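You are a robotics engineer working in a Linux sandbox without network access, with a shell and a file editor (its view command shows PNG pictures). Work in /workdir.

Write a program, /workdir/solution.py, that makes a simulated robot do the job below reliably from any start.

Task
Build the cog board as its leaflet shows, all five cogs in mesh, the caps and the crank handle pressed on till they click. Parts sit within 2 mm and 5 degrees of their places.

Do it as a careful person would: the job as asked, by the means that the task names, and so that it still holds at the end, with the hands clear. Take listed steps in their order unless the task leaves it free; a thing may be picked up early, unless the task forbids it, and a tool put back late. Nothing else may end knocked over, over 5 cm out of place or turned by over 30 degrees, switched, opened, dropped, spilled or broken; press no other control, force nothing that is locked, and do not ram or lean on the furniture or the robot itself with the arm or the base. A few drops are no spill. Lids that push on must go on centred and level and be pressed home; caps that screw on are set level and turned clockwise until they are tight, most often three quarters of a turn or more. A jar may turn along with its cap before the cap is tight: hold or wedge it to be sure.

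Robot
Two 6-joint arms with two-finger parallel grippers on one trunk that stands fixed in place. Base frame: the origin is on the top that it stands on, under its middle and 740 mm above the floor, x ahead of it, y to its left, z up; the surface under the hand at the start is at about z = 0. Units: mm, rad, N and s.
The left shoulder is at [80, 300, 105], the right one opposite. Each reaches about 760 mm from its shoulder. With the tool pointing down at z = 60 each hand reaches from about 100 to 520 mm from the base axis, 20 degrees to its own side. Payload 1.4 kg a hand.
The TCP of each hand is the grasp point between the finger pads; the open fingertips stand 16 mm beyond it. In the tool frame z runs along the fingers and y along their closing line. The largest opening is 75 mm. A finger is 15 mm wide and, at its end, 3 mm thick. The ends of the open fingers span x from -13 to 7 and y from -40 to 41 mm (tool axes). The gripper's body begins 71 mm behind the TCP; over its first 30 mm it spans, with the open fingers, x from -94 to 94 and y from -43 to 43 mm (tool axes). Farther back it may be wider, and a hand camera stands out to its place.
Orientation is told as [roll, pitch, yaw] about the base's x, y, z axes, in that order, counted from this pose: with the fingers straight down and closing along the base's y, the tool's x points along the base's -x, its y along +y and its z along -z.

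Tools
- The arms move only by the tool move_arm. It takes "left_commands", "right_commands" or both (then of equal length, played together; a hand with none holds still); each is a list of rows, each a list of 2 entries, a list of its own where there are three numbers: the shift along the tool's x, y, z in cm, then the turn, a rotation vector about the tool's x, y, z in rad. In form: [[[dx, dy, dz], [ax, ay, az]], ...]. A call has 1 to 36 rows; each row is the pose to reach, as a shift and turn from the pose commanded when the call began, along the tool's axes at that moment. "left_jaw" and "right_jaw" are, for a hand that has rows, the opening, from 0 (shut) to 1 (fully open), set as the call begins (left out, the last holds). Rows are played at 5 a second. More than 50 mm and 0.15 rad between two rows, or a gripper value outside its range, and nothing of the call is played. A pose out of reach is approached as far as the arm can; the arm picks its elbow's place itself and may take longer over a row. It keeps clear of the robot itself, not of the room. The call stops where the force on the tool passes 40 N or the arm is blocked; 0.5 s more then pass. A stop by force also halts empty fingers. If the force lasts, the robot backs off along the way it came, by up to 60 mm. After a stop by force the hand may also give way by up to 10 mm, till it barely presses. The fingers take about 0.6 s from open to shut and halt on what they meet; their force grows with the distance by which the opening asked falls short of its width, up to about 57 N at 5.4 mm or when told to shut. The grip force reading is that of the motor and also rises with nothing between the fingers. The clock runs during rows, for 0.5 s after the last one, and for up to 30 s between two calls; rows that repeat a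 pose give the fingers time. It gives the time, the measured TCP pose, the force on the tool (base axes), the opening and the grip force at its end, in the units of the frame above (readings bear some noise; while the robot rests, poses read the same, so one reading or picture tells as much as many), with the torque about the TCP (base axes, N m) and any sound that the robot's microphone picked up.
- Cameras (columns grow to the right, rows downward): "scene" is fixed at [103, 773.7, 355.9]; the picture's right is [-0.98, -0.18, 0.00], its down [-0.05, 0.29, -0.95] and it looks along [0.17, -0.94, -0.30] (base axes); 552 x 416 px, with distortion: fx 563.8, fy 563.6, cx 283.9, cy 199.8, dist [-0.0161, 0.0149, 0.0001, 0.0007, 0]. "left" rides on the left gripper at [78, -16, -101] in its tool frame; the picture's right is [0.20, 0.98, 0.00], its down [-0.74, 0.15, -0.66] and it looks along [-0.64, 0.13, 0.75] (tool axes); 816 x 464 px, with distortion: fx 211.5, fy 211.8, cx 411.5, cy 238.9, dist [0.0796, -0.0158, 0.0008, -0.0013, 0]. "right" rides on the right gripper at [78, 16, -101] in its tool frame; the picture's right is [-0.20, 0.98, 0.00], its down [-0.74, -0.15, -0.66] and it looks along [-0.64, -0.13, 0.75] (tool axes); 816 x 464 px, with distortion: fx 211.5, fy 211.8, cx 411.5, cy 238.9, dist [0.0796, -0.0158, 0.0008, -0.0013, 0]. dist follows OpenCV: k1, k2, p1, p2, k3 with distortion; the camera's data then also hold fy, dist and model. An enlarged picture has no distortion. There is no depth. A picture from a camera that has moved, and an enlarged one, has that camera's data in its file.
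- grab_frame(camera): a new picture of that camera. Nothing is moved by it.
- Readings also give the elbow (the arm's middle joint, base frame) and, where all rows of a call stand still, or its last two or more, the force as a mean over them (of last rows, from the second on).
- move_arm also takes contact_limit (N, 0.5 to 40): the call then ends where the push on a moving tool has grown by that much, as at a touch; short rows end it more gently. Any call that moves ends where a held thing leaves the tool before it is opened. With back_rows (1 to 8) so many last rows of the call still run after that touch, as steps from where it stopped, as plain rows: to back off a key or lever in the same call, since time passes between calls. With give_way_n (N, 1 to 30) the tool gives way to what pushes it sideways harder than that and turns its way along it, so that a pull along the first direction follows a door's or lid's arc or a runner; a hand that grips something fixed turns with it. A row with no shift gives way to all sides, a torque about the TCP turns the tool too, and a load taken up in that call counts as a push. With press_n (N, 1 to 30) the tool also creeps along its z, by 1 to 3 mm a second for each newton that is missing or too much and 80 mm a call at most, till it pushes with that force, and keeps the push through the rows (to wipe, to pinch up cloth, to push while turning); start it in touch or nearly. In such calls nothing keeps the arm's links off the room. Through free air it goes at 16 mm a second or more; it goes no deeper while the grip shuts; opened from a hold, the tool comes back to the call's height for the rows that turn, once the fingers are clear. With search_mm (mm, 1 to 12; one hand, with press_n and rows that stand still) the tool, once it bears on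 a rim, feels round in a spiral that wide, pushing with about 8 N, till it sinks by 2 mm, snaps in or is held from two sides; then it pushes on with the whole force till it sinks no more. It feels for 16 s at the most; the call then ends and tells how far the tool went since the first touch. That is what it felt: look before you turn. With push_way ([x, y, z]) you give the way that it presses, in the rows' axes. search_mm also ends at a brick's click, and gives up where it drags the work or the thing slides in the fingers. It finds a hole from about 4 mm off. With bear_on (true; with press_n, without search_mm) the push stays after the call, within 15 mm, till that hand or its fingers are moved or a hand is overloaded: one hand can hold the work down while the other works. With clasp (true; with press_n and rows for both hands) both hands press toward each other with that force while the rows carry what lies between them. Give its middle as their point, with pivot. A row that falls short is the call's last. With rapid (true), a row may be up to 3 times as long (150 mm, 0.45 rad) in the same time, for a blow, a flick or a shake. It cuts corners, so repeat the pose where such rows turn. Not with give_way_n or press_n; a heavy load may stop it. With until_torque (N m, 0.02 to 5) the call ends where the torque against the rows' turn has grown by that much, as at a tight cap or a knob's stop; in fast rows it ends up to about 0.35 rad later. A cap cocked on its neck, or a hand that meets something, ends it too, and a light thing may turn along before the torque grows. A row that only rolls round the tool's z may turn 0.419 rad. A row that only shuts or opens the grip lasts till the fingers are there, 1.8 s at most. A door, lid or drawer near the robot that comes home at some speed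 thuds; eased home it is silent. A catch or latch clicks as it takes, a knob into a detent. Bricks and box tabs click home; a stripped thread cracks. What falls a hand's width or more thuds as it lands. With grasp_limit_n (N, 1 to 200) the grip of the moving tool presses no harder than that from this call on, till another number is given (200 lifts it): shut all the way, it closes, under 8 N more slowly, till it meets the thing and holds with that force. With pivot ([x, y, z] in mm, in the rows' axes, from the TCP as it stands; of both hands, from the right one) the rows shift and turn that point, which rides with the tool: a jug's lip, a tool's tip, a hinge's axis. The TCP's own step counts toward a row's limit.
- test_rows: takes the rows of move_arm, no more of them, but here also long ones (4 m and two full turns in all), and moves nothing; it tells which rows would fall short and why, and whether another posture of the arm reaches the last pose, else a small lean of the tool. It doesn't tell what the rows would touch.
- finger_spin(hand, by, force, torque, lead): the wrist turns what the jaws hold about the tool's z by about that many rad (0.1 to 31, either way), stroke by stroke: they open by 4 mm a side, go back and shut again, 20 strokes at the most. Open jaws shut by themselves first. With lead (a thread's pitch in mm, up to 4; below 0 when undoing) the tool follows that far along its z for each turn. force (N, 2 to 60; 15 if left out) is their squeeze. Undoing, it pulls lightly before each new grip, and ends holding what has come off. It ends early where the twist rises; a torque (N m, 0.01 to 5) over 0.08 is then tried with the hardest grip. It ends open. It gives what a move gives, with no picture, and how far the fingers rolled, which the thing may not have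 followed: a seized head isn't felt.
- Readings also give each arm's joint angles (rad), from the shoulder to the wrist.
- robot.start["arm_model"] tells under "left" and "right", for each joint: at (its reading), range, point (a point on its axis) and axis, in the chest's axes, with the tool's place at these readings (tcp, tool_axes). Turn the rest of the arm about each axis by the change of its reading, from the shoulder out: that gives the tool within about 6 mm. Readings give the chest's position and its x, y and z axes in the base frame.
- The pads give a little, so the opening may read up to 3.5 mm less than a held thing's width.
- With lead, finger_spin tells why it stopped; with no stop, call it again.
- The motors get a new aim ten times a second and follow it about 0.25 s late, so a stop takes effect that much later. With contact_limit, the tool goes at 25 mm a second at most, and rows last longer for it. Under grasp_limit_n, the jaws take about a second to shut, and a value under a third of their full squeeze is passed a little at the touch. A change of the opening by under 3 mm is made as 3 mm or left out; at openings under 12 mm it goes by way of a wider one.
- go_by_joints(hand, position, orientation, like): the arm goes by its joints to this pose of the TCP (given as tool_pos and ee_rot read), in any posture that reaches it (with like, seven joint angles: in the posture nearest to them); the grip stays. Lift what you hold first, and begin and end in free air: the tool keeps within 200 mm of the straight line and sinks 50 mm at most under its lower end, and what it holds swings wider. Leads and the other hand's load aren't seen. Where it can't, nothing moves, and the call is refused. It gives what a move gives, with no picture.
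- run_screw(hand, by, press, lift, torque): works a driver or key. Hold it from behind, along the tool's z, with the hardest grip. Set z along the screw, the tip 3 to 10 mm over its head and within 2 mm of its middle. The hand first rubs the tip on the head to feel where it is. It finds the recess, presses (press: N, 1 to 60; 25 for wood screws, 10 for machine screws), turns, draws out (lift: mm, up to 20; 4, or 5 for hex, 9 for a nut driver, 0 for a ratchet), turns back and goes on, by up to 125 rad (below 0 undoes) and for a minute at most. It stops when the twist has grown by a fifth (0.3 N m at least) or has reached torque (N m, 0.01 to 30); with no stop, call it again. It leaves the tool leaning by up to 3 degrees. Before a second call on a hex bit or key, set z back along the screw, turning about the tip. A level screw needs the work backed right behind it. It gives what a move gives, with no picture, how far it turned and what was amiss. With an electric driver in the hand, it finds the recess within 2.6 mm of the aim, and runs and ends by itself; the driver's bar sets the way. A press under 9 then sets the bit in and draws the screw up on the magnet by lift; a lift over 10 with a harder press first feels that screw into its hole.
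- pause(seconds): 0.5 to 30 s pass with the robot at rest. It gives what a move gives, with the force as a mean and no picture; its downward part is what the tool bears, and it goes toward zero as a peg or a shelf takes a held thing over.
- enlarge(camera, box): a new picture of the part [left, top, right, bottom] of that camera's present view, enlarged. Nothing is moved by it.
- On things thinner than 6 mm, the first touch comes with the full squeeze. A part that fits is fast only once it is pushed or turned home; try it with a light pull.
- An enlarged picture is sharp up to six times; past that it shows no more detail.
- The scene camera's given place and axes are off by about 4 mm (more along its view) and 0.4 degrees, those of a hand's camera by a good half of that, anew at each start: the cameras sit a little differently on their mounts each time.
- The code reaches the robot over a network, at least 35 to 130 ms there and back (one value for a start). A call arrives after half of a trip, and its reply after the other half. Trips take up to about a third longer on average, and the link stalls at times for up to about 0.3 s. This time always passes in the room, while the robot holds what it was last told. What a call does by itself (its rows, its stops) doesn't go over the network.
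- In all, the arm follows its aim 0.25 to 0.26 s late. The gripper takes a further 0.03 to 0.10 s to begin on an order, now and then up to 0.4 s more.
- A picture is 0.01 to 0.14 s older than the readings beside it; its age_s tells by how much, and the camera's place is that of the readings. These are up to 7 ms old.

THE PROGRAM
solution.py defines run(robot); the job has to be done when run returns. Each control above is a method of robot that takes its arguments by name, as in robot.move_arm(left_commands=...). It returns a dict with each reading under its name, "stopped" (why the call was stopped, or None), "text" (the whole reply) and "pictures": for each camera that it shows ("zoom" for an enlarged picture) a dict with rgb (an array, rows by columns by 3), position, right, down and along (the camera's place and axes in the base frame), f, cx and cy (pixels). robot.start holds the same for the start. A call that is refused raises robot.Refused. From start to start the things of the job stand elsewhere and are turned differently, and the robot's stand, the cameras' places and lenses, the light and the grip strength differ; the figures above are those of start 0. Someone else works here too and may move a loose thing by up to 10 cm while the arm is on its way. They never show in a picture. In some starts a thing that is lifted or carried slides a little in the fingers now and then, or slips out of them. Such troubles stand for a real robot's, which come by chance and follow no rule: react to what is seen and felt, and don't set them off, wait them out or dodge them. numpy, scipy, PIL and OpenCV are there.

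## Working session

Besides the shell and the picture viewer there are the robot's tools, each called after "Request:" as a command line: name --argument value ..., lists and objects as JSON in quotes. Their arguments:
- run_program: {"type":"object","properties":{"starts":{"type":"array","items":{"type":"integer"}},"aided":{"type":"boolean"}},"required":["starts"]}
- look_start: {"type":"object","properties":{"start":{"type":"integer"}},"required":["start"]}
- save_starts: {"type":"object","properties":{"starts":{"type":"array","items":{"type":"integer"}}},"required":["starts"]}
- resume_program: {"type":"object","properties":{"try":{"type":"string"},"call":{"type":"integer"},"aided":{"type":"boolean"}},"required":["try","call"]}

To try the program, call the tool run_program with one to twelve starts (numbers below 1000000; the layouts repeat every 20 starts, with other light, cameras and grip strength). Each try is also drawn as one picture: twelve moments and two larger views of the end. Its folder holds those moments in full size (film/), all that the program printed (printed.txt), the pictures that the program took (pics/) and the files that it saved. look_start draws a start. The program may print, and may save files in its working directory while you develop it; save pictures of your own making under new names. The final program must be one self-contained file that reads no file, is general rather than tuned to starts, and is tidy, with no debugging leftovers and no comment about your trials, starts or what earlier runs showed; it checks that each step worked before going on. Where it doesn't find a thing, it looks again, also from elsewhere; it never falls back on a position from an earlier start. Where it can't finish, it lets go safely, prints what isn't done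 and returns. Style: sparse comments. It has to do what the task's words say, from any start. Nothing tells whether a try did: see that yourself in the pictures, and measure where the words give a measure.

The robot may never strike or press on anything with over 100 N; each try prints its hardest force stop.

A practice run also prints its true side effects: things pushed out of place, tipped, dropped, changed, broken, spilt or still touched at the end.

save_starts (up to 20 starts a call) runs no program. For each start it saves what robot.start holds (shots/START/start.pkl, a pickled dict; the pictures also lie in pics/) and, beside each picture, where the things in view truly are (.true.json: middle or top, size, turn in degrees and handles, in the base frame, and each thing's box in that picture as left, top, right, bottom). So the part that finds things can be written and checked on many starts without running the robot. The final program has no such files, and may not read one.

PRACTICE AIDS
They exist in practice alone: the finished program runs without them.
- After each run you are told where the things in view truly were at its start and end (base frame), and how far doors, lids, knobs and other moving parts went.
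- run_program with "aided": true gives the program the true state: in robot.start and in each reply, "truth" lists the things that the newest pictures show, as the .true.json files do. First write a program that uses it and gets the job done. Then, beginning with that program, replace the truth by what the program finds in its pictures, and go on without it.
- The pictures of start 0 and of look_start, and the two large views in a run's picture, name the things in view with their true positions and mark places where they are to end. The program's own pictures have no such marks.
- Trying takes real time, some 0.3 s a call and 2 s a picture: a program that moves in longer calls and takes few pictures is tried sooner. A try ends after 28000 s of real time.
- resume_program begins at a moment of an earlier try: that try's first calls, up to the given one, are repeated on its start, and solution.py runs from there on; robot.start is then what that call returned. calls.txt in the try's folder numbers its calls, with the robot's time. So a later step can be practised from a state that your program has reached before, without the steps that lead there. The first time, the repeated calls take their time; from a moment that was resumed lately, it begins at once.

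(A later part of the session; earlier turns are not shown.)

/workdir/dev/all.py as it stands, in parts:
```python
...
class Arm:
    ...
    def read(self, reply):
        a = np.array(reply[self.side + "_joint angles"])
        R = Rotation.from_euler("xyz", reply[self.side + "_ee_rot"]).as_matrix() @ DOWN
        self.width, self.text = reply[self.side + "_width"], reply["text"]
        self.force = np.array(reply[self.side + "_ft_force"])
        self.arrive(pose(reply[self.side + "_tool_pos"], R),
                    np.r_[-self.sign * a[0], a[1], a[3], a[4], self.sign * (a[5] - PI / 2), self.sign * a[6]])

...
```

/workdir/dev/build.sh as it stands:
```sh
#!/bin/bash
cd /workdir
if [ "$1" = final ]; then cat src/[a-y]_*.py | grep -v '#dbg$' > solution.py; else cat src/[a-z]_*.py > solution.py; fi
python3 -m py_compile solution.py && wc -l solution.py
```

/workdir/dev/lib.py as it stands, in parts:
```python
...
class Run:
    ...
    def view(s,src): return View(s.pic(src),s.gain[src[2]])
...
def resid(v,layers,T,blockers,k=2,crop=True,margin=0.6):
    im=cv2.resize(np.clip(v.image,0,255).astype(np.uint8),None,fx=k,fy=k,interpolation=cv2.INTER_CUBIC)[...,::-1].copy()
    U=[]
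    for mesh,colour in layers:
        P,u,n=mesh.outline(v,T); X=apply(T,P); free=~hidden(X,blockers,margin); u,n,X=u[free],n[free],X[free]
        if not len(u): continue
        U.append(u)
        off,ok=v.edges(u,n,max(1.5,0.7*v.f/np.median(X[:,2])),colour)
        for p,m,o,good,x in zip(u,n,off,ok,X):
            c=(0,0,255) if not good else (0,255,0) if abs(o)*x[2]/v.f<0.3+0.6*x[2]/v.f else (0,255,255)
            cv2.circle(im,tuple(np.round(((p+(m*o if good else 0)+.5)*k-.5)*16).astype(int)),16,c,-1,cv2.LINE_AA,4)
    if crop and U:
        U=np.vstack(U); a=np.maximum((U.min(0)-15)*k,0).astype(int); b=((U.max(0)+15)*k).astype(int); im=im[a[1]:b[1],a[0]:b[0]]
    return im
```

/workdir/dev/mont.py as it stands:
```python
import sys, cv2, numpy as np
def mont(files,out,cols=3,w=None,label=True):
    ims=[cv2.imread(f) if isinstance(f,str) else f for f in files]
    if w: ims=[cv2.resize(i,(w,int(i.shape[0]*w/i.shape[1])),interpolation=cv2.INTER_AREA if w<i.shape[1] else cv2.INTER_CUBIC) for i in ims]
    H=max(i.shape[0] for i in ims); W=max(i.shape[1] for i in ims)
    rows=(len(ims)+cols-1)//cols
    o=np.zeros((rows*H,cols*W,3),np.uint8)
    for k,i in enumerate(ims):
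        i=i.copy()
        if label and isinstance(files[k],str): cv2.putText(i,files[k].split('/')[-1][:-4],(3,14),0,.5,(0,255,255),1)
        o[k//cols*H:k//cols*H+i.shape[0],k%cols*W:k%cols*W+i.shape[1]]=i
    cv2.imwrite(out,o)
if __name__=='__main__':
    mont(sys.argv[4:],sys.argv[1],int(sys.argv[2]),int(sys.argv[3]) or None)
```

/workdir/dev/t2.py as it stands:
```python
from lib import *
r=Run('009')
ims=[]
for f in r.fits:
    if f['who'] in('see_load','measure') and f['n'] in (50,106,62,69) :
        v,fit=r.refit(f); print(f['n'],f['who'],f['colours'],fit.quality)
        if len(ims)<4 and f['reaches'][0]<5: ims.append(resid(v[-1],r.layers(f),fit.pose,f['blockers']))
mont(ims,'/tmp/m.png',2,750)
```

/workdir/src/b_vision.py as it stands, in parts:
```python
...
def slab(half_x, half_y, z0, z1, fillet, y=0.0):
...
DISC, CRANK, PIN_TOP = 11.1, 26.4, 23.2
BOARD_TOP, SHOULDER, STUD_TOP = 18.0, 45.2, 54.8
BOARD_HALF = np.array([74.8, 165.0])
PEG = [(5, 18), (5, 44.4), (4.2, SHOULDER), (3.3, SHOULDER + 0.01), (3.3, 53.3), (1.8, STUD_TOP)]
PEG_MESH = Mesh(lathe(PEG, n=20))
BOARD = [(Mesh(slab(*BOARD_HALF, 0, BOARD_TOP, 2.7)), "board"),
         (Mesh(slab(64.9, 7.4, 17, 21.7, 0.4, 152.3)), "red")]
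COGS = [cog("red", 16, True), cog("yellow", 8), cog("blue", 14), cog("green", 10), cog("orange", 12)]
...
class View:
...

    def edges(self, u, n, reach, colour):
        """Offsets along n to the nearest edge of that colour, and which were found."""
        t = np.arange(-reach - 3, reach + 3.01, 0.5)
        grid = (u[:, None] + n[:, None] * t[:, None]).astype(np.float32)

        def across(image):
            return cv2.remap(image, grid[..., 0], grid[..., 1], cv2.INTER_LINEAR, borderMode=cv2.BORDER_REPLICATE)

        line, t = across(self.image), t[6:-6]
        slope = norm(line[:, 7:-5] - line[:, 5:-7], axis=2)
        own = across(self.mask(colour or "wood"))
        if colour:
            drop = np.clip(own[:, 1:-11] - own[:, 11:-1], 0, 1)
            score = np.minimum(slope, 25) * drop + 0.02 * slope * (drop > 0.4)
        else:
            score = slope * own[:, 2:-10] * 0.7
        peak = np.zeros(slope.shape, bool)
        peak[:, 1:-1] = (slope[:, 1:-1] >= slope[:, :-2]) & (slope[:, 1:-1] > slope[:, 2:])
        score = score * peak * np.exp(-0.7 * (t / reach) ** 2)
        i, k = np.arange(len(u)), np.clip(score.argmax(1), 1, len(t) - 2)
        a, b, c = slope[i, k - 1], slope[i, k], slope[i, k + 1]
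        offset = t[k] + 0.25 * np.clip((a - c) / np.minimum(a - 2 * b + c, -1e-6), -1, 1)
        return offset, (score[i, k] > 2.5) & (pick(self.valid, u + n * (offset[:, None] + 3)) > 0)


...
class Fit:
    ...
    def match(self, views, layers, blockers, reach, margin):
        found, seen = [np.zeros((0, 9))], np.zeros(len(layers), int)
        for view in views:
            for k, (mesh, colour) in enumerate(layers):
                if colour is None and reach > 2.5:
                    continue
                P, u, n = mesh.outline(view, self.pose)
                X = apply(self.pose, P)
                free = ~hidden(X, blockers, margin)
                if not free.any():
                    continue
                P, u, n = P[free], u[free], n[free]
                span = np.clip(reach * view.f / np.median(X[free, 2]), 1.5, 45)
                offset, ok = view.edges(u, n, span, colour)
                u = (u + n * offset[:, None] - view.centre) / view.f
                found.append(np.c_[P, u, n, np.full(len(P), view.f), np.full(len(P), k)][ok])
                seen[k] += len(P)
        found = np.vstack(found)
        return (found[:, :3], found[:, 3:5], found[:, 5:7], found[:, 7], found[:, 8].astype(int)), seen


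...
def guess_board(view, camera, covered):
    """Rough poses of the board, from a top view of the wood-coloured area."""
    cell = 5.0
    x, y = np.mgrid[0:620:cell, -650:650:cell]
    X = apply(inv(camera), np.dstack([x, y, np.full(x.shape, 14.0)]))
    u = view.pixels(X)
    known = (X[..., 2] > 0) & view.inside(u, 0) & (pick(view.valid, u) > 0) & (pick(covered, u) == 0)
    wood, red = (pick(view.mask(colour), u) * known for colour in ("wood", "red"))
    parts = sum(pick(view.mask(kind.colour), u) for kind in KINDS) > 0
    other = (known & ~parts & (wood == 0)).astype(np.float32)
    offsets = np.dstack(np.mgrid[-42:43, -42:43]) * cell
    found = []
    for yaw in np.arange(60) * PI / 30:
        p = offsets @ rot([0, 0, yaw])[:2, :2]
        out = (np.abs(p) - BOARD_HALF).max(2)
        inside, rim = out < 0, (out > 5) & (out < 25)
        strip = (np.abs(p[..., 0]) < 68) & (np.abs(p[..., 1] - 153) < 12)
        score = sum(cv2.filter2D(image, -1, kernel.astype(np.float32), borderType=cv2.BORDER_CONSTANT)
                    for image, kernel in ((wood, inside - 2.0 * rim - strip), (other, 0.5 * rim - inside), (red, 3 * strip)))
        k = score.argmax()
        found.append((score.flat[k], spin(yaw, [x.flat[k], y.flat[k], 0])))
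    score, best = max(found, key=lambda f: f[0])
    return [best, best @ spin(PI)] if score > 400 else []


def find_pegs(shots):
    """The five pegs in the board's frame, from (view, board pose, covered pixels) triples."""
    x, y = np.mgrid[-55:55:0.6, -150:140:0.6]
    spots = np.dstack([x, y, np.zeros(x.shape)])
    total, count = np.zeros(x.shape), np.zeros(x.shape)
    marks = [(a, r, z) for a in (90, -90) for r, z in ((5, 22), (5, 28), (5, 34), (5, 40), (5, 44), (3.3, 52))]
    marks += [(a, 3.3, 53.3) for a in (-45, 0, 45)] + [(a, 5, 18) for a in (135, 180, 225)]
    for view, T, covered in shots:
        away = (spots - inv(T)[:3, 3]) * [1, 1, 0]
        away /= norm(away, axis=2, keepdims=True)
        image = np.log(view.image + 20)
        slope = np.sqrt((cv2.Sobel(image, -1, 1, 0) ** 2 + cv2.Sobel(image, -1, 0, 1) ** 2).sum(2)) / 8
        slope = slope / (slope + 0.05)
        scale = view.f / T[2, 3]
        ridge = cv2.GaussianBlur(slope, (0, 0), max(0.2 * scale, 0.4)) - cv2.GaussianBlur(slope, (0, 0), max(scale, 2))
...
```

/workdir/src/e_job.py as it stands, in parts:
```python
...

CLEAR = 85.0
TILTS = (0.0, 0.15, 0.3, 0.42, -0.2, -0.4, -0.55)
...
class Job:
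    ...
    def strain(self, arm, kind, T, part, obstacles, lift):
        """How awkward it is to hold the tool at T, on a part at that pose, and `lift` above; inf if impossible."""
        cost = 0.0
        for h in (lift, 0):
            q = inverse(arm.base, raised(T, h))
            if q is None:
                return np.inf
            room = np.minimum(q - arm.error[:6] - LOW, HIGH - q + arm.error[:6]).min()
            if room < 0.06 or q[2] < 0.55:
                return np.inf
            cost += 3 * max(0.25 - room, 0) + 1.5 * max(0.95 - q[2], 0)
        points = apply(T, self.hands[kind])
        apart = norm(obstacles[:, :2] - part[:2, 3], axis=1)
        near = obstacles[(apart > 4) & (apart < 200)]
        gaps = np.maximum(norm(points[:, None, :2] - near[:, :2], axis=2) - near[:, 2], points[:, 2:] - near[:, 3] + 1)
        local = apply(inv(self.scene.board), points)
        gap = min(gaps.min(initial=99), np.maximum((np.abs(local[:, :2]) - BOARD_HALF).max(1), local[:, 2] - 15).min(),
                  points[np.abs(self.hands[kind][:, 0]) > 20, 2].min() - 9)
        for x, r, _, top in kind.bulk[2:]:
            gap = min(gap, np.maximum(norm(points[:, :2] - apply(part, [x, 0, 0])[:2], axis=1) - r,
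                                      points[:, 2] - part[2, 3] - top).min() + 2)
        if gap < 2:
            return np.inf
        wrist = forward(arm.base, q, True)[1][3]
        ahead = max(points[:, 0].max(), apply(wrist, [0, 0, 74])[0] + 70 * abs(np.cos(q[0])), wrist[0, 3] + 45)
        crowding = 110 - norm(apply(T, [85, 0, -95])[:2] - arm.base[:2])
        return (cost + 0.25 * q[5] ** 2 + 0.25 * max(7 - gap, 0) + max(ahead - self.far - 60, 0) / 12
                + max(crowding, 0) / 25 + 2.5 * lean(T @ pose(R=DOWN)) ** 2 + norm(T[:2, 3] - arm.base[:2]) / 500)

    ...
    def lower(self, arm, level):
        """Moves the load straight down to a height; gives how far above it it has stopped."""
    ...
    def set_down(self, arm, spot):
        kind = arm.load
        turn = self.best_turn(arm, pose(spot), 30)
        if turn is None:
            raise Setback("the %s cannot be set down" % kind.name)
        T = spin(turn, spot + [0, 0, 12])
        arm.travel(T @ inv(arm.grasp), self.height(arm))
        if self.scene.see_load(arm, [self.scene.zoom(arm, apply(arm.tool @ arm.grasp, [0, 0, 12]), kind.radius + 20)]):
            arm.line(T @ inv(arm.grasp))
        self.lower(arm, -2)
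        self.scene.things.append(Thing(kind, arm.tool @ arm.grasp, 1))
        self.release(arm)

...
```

View /tmp/m.png

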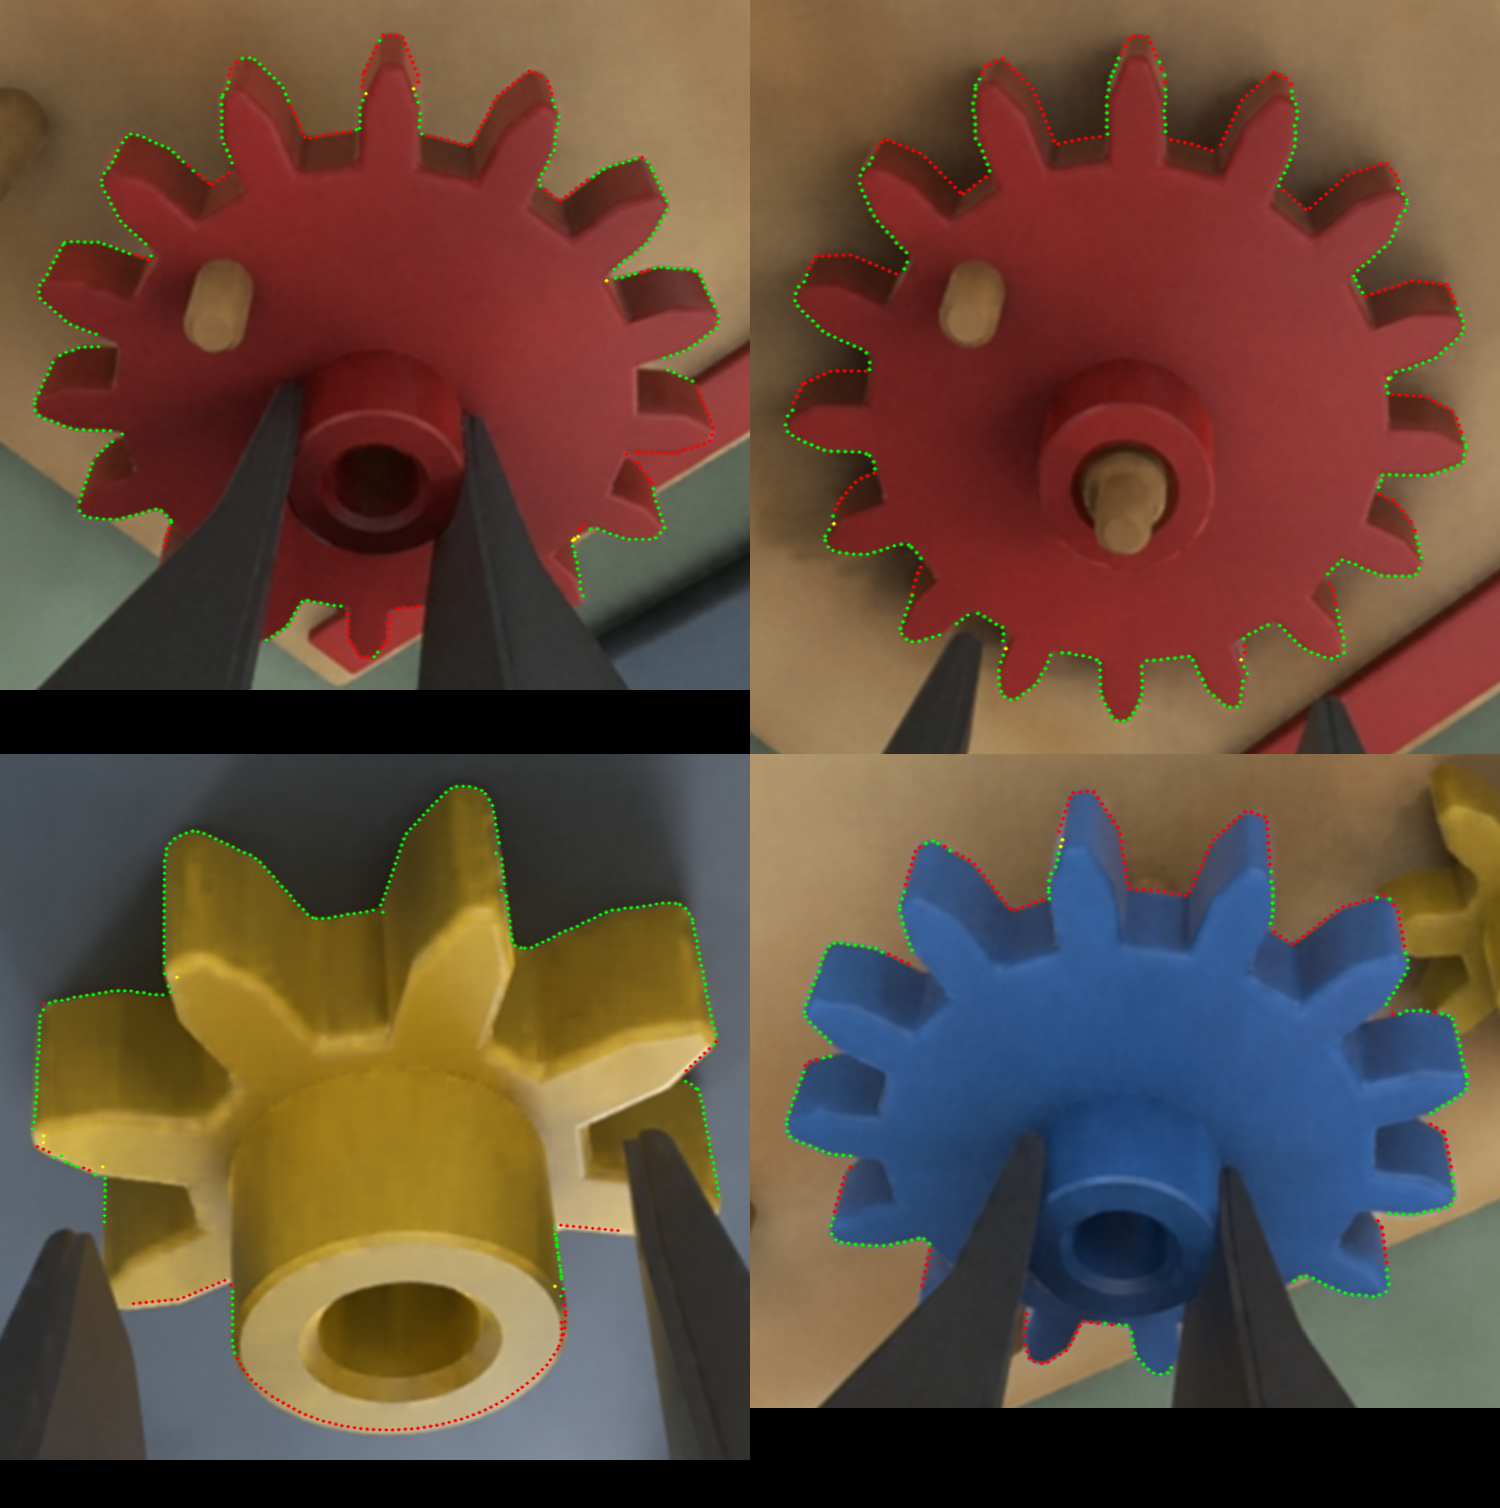

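```bash
cd /workdir && python3 - <<'EOF'
import re
def sub(f,a,b,n=1):
    s=open(f).read(); assert a in s,(f,a); open(f,'w').write(s.replace(a,b) if n==0 else s.replace(a,b,n))
B='src/b_vision.py'
sub(B,"BOARD_TOP, SHOULDER, STUD_TOP = 18.0, 45.2, 54.8","BOARD_TOP, SHOULDER, STUD_TOP = 21.0, 48.2, 57.8")
sub(B,"PEG = [(5, 18), (5, 44.4), (4.2, SHOULDER), (3.3, SHOULDER + 0.01), (3.3, 53.3), (1.8, STUD_TOP)]","PEG = [(5, BOARD_TOP), (5, 47.4), (4.2, SHOULDER), (3.3, SHOULDER + 0.01), (3.3, 56.3), (1.8, STUD_TOP)]")
sub(B,"slab(*BOARD_HALF, 0, BOARD_TOP, 2.7)","slab(*BOARD_HALF, 3, BOARD_TOP, 2.7)")
sub(B,"slab(64.9, 7.4, 17, 21.7, 0.4, 152.3)","slab(64.9, 7.4, 20, 24.7, 0.4, 152.3)")
sub(B,"np.full(x.shape, 14.0)","np.full(x.shape, 17.0)")
sub(B,"((5, 22), (5, 28), (5, 34), (5, 40), (5, 44), (3.3, 52))","((5, 25), (5, 31), (5, 37), (5, 43), (5, 47), (3.3, 55))")
sub(B,"[(a, 3.3, 53.3) for a in (-45, 0, 45)] + [(a, 5, 18) for a in (135, 180, 225)]","[(a, 3.3, 56.3) for a in (-45, 0, 45)] + [(a, 5, BOARD_TOP) for a in (135, 180, 225)]")
sub(B,"def edges(self, u, n, reach, colour):","def edges(self, u, n, reach, colour, lenient=False):")
sub(B,"score = np.minimum(slope, 25) * drop + 0.02 * slope * (drop > 0.4)","score = np.minimum(slope, 25) * np.maximum(drop, 0.45 * lenient) + 0.02 * slope * (drop > 0.4)")
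sub(B,"offset, ok = view.edges(u, n, span, colour)","offset, ok = view.edges(u, n, span, colour, reach < 2.2)")
sub('src/e_job.py',"local[:, 2] - 15).min()","local[:, 2] - BOARD_TOP + 3).min()")
sub('src/e_job.py',"CLEAR = 85.0","CLEAR = 88.0")
sub('src/e_job.py',"self.lower(arm, -2)","self.lower(arm, -1.5)")
sub('dev/lib.py',"np.median(X[:,2])),colour)","np.median(X[:,2])),colour,True)")
EOF
cd dev && python3 t2.py
```

```text
50 see_load ['red'] 0.9602803738317757
50 see_load ['red'] 0.9582366589327146
62 measure ['red'] 0.9235294117647059
69 measure ['yellow'] 0.9867724867724867
106 see_load ['blue'] 0.9858757062146892
106 see_load ['blue'] 0.9858356940509915
```

View /tmp/m.png

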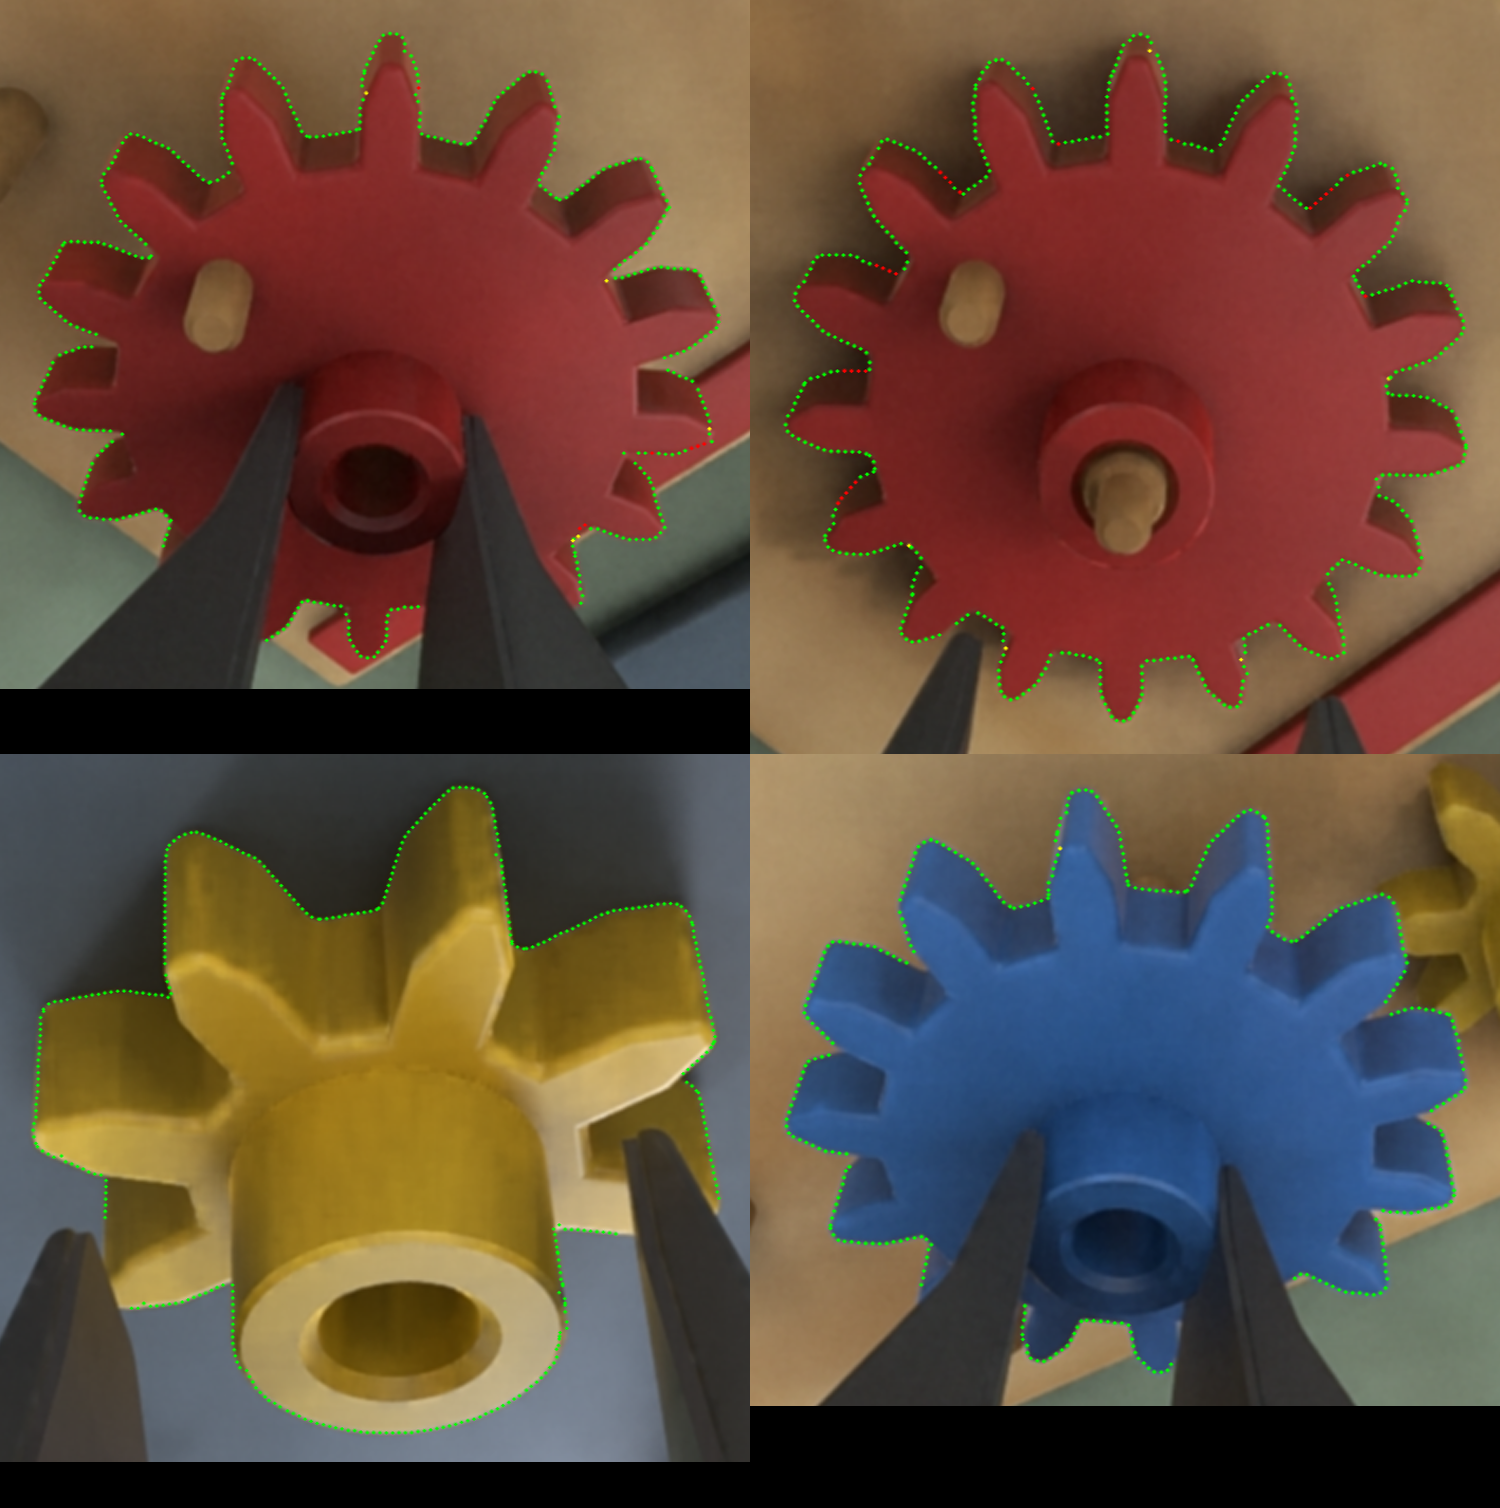

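```bash
cd /workdir && dev/build.sh
```

```text
1593 solution.py
```

Request:
run_program --starts '[1]'

```text
start 1: the program ran to its end; ended at 255 s after 225 calls; force stops 0; side effects: cog cap2 is still touched; picture: runs/010_start1/film.png
truly, at the start (base frame, mm): cog board middle [240.0, 20.0, 29.0], turned -90.0 degrees; red cog middle [225.0, 300.0, 17.0], turned 142.0 degrees; yellow cog middle [205.0, -265.0, 17.0], turned -146.0 degrees; blue cog middle [355.0, 295.0, 17.0], turned 68.0 degrees; green cog middle [222.0, -353.0, 17.0], turned -72.0 degrees; orange cog middle [296.0, -263.0, 17.0], turned 2.0 degrees; white peg cap middle [200.0, 387.0, 13.0], turned -90.0 degrees; white peg cap middle [260.0, 387.0, 13.0], turned -90.0 degrees; white peg cap middle [320.0, 387.0, 13.0], turned -90.0 degrees; white peg cap middle [308.0, -352.0, 13.0], turned -82.0 degrees; white peg cap middle [377.0, -247.0, 13.0], turned -82.0 degrees; purple crank handle middle [389.0, -336.0, 27.0], turned -82.0 degrees; small cog tray middle [296.0, -303.0, 6.0], turned -82.0 degrees; big cog tray middle [290.0, 325.0, 6.0], turned -90.0 degrees; cog board leaflet middle [552.0, 176.0, 133.0], turned -88.0 degrees
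truly, at the end (base frame, mm): cog board middle [240.0, 20.0, 29.0], turned -90.0 degrees; red cog middle [231.0, 111.0, 34.0], turned -90.0 degrees; yellow cog middle [260.0, 57.0, 34.0], turned -28.0 degrees; blue cog middle [232.0, 9.0, 34.0], turned 21.0 degrees; green cog middle [264.0, -43.0, 34.0], turned -6.0 degrees; orange cog middle [236.0, -91.0, 34.0], turned 39.0 degrees; white peg cap middle [200.0, 387.0, 13.0], turned -90.0 degrees; white peg cap middle [260.0, 387.0, 13.0], turned -90.0 degrees; white peg cap middle [232.0, 109.0, 70.0], turned -149.0 degrees; white peg cap middle [308.0, -352.0, 13.0], turned -82.0 degrees; white peg cap middle [377.0, -247.0, 13.0], turned -82.0 degrees; purple crank handle middle [389.0, -336.0, 27.0], turned -82.0 degrees; small cog tray middle [296.0, -303.0, 6.0], turned -82.0 degrees; big cog tray middle [290.0, 325.0, 6.0], turned -90.0 degrees; cog board leaflet middle [552.0, 176.0, 133.0], turned -88.0 degrees
the cap could not be lined up
Not done: the cap could not be lined up
calls 225 cpu 18 filled 5 notseated 0
```

```bash
cd /workdir && R=runs/010_start1 && sed -n '/===== blue/,$p' $R/log.txt | cut -c1-200; python3 dev/mont.py /tmp/m.png 2 816 $(ls $R/d*.jpg | tail -8 | head -6)
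```

```text
[92 111s] ===== blue cog
[92 111s] route blue cog True 1.4 left 0 0.15 [356.34 305.77   2.  ]
[96 118s] measure blue cog 0.98 [581] [354.16 305.24   2.55] lean 0.1 [0.03 0.06 0.15]
[98 121s] measure blue cog 0.99 [460] [353.25 305.48   2.68] lean 0.3 [0.03 0.03 0.12]
[100 124s] grip blue cog 19.50 [ 2.27 -0.02 29.65]
[100 124s] turn 10 0.7
[103 128s] load blue cog 0.98 [293] surprise 0.7 [-0.14  0.24  0.56  0.12  0.08  0.36] [0.03 0.05 0.15]
[103 128s] board left True [487  46  75] [489  63  83] doubt 2.4 surprise 1.5 [0.08 0.05 0.06]
[103 128s] measure yellow cog 0.93 [200] [270.04  63.49  19.97] lean 0.9 [0.16 0.19 0.43]
[103 128s] seat yellow cog [ 1.5   0.26 -1.03] lean 0.8 turn 0.1
[103 128s] miss [-3.18 -2.41 28.33  0.87  0.43 -0.69]
[110 134s] load blue cog 0.99 [340] surprise 0.5 [ 0.1   0.01 -0.07  0.06  0.04  0.08] [0.03 0.04 0.14]
[110 134s] board left True [536  46 126] [540  77 130] doubt 1.1 surprise 2.8 [0.06 0.04 0.05]
[110 134s] measure yellow cog 0.95 [186] [269.88  63.31  20.28] lean 0.7 [0.17 0.15 0.39]
[110 134s] seat yellow cog [ 1.42  0.11 -0.72] lean 0.7 turn -0.3
[110 134s] miss [ 2.28 -0.07 -1.55  0.14  0.38  0.19]
[113 137s] peg [ -8.17 -11.53] load [ -7.81 -11.34  59.61]
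[114 138s] dipped [ -7.76 -11.42  58.27] [-0.2  0.2  0.9]
[115 139s] lower 50.3 left 0.7 [ -7.25 -11.53  50.95] lean 0.2 [ 0.1 -1.   0.9]
[116 141s] lower 43.0 left 0.6 [ -7.92 -10.36  43.58] lean 0.2 [ 0.  -1.   0.6]
[117 142s] lower 35.6 left 3.6 [ -7.91 -10.34  39.22] lean 0.2 [ 0.2 -0.7  1.1]
[118 144s] lower 31.2 left 1.5 [ -7.86 -10.36  32.68] lean 0.2 [ 0.  -0.1  1.3]
[119 145s] lower 24.7 left -0.1 [ -7.94 -10.14  24.56] lean 0.4 [ 0.1 -0.1  1. ]
[120 146s] lower 19.0 left 1.3 [-8.6  -9.82 20.32] lean 0.3 [ 2.1 -1.   3.6]
[125 151s] board left True [563  39 231] [564  69 251] doubt 2.0 surprise 1.0 [0.04 0.03 0.05]
[125 151s] measure blue cog 0.97 [542] [242.8   13.07  20.33] lean 0.2 [0.03 0.07 0.18]
[125 151s] seat blue cog [ 0.63 -0.44 -0.68] lean 0.2 turn -0.1
[125 151s] ===== green cog
[126 151s] route green cog True 1.7 right 15 0.30 [ 247.75 -348.63    2.  ]
[130 158s] measure green cog 0.93 [451] [ 248.43 -349.71    4.34] lean 0.1 [0.03 0.1  0.19]
[132 160s] measure green cog 0.98 [365] [ 248.71 -350.12    5.61] lean 0.1 [0.04 0.04 0.15]
[135 164s] grip green cog 20.70 [ 6.29 -0.07 29.81]
[135 164s] turn 8 1.1
[138 169s] load green cog 0.98 [211] surprise 0.7 [-0.13 -0.04  0.72 -0.11  0.11 -0.18] [0.05 0.06 0.2 ]
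[138 169s] board right True [374  77 133] [421  87 145] doubt 1.8 surprise 2.6 [0.05 0.06 0.12]
[138 169s] measure blue cog 0.95 [245] [242.6   14.32  20.4 ] lean 0.3 [0.13 0.16 0.4 ]
[138 169s] seat blue cog [ 0.05  0.82 -0.6 ] lean 0.3 turn -0.1
[138 169s] miss [-3.75  3.83 24.64 -0.64  1.2   2.17]
[144 174s] load green cog 0.98 [255] surprise 0.4 [-0.05 -0.05  0.17  0.08 -0.01 -0.02] [0.05 0.05 0.18]
[144 174s] board right True [414  67 111] [448  79 123] doubt 1.1 surprise 2.5 [0.05 0.05 0.09]
[144 174s] measure blue cog 0.91 [270] [242.38  14.8   20.37] lean 0.0 [0.14 0.11 0.36]
[144 174s] seat blue cog [ 0.09  1.24 -0.64] lean 0.0 turn 0.1
[144 174s] miss [ 0.72 -0.89 -0.34 -0.19 -0.11 -0.64]
[149 178s] peg [ 24.04 -63.09] load [ 24.62 -62.09  61.36]
[150 180s] dipped [ 24.3  -62.47  57.72] [-0.2 -0.7  1.2]
[151 181s] lower 49.7 left 0.3 [ 24.04 -62.79  49.98] lean 0.2 [-0.3 -0.5  1. ]
[152 182s] lower 42.0 left 1.6 [ 24.99 -61.8   43.59] lean 0.5 [-0.4  0.2  0.3]
[153 184s] lower 35.6 left 0.6 [ 25.09 -61.73  36.15] lean 0.3 [ 0.5 -0.3  0.6]
[154 185s] lower 28.2 left 0.5 [ 25.24 -61.62  28.62] lean 0.2 [0.3 0.3 1.2]
[155 186s] lower 20.6 left 0.1 [ 25.17 -61.45  20.76] lean 0.2 [-0.3 -0.2  3.4]
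[160 190s] board right True [472  26 129] [486  26 140] doubt 2.0 surprise 0.9 [0.04 0.06 0.09]
[160 190s] measure green cog 0.93 [381] [276.58 -35.83  19.9 ] lean 0.6 [0.05 0.1  0.23]
[160 190s] seat green cog [ 0.27  0.89 -1.1 ] lean 0.6 turn 0.5
[160 190s] ===== orange cog
[160 190s] route orange cog True 1.2 right 15 0.15 [ 318.55 -253.54    2.  ]
[163 195s] measure orange cog 0.90 [541] [ 318.08 -255.07    3.41] lean 0.1 [0.03 0.07 0.17]
[165 198s] measure orange cog 0.97 [426] [ 318.29 -254.84    4.48] lean 0.1 [0.03 0.04 0.13]
[170 203s] grip orange cog 20.30 [ 3.94 -0.01 30.47]
[170 203s] turn 11 0.6
[173 206s] load orange cog 0.97 [277] surprise 1.0 [-0.27 -0.1   1.03 -0.2   0.05  0.01] [0.04 0.05 0.17]
[173 206s] board right True [439 119  67] [512 124  76] doubt 1.7 surprise 2.7 [0.03 0.05 0.07]
[173 206s] measure green cog 0.00 [0] [277.28 -35.55  21.  ] lean 0.0 [0.6  1.56 1.38]
[173 206s] seat green cog [ 0.27  0.89 -0.  ] lean 0.0 turn 0.0
[173 206s] miss [-6.74 -1.82 23.09 -1.31  1.97  0.42]
[176 209s] load orange cog 0.97 [318] surprise 0.4 [-0.01 -0.02  0.01 -0.11 -0.04 -0.01] [0.04 0.05 0.15]
[176 209s] board right True [402  33  42] [422  34  47] doubt 1.1 surprise 2.0 [0.03 0.06 0.06]
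[176 209s] measure green cog 0.00 [0] [277.   -35.48  21.  ] lean 0.0 [0.6  1.61 1.33]
[176 209s] seat green cog [ 0.27  0.89 -0.  ] lean 0.0 turn 0.0
[176 209s] miss [ 0.98 -1.08 -0.1   0.1  -0.11 -0.17]
[179 212s] peg [  -3.88 -111.52] load [  -3.48 -110.38   61.92]
[180 213s] dipped [  -4.34 -110.63   55.6 ] [ 0.2 -0.1  0.3]
[181 215s] lower 47.6 left 0.0 [  -3.71 -110.06   47.63] lean 0.1 [ 0.4 -1.3  0.8]
[182 216s] lower 39.6 left -0.3 [  -3.02 -109.35   39.35] lean 0.1 [-0.1  0.9  1.8]
[183 217s] lower 31.4 left 0.6 [  -3.04 -109.41   31.94] lean 0.1 [-0.3  0.   1.3]
[184 219s] lower 23.9 left 0.6 [  -2.96 -109.37   24.52] lean 0.1 [-0.2  0.   0.9]
[185 220s] lower 19.0 left 1.9 [  -3.02 -109.45   20.91] lean 0.1 [0.7 0.1 4.3]
[190 224s] board right True [499  40  86] [523  40  94] doubt 2.0 surprise 1.8 [0.03 0.06 0.07]
[190 224s] measure orange cog 0.96 [503] [250.96 -84.44  19.94] lean 0.1 [0.04 0.08 0.18]
[190 224s] seat orange cog [ 0.69  0.97 -1.06] lean 0.1 turn -0.7
[190 224s] ===== cap over the red cog
[190 224s] route cap True 1.1 left 15 0.00 [317.26 398.79   2.  ]
[194 230s] measure cap 0.96 [129] [314.18 396.41   4.79] lean 0.3 [0.06 0.27 0.63]
[196 232s] measure cap 0.86 [175] [313.46 395.52   4.22] lean 0.3 [0.05 0.08 0.34]
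[198 235s] grip cap 18.30 [-0.76 -0.24 18.46]
[198 235s] turn 3 0.5
[201 239s] load cap 0.92 [72] surprise 0.4 [-0.32  0.25 -0.43 -0.01  0.02  0.06] [0.08 0.08 0.42]
[201 239s] board left True [451 292  50] [461 292  55] doubt 1.7 surprise 2.0 [0.03 0.06 0.08]
[201 239s] miss [-1.74 -2.4  26.74  0.93  1.37 -0.3 ]
[205 242s] load cap 0.94 [95] surprise 0.1 [ 0.07 -0.02 -0.11 -0.    0.02 -0.02] [0.08 0.07 0.36]
[205 242s] board left True [317 163   6] [318 165   7] doubt 1.1 surprise 2.2 [0.04 0.07 0.08]
[205 242s] miss [ 1.26 -1.6   0.98  0.02  0.16 -1.2 ]
[214 249s] load cap 0.91 [94] surprise 0.1 [ 0.04 -0.   -0.06 -0.01  0.02  0.05] [0.08 0.07 0.36]
[214 249s] board left True [318 173   7] [320 174   8] doubt 0.7 surprise 1.9 [0.04 0.06 0.08]
[214 249s] miss [ 1.   -1.04  1.13  0.11  0.22 -1.62]
[218 251s] load cap 0.95 [95] surprise 0.0 [-0.01 -0.    0.02 -0.    0.02  0.02] [0.08 0.07 0.36]
[218 251s] board left True [316 166   7] [318 167   7] doubt 0.7 surprise 0.7 [0.04 0.06 0.08]
[218 251s] miss [ 0.99 -1.04  1.04  0.13  0.23 -1.64]
[221 252s] load cap 0.95 [96] surprise 0.0 [-0.02  0.01  0.01  0.   -0.02  0.02] [0.07 0.07 0.36]
[221 252s] board left True [315 165   7] [318 166   7] doubt 0.7 surprise 0.6 [0.04 0.06 0.08]
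[221 252s] miss [ 0.99 -1.01  0.93  0.1   0.21 -1.68]
[225 255s] load cap 0.94 [94] surprise 0.0 [ 0.01  0.   -0.01 -0.    0.02  0.07] [0.08 0.07 0.36]
[225 255s] board left True [314 167   9] [318 167   9] doubt 0.7 surprise 1.0 [0.04 0.06 0.08]
```

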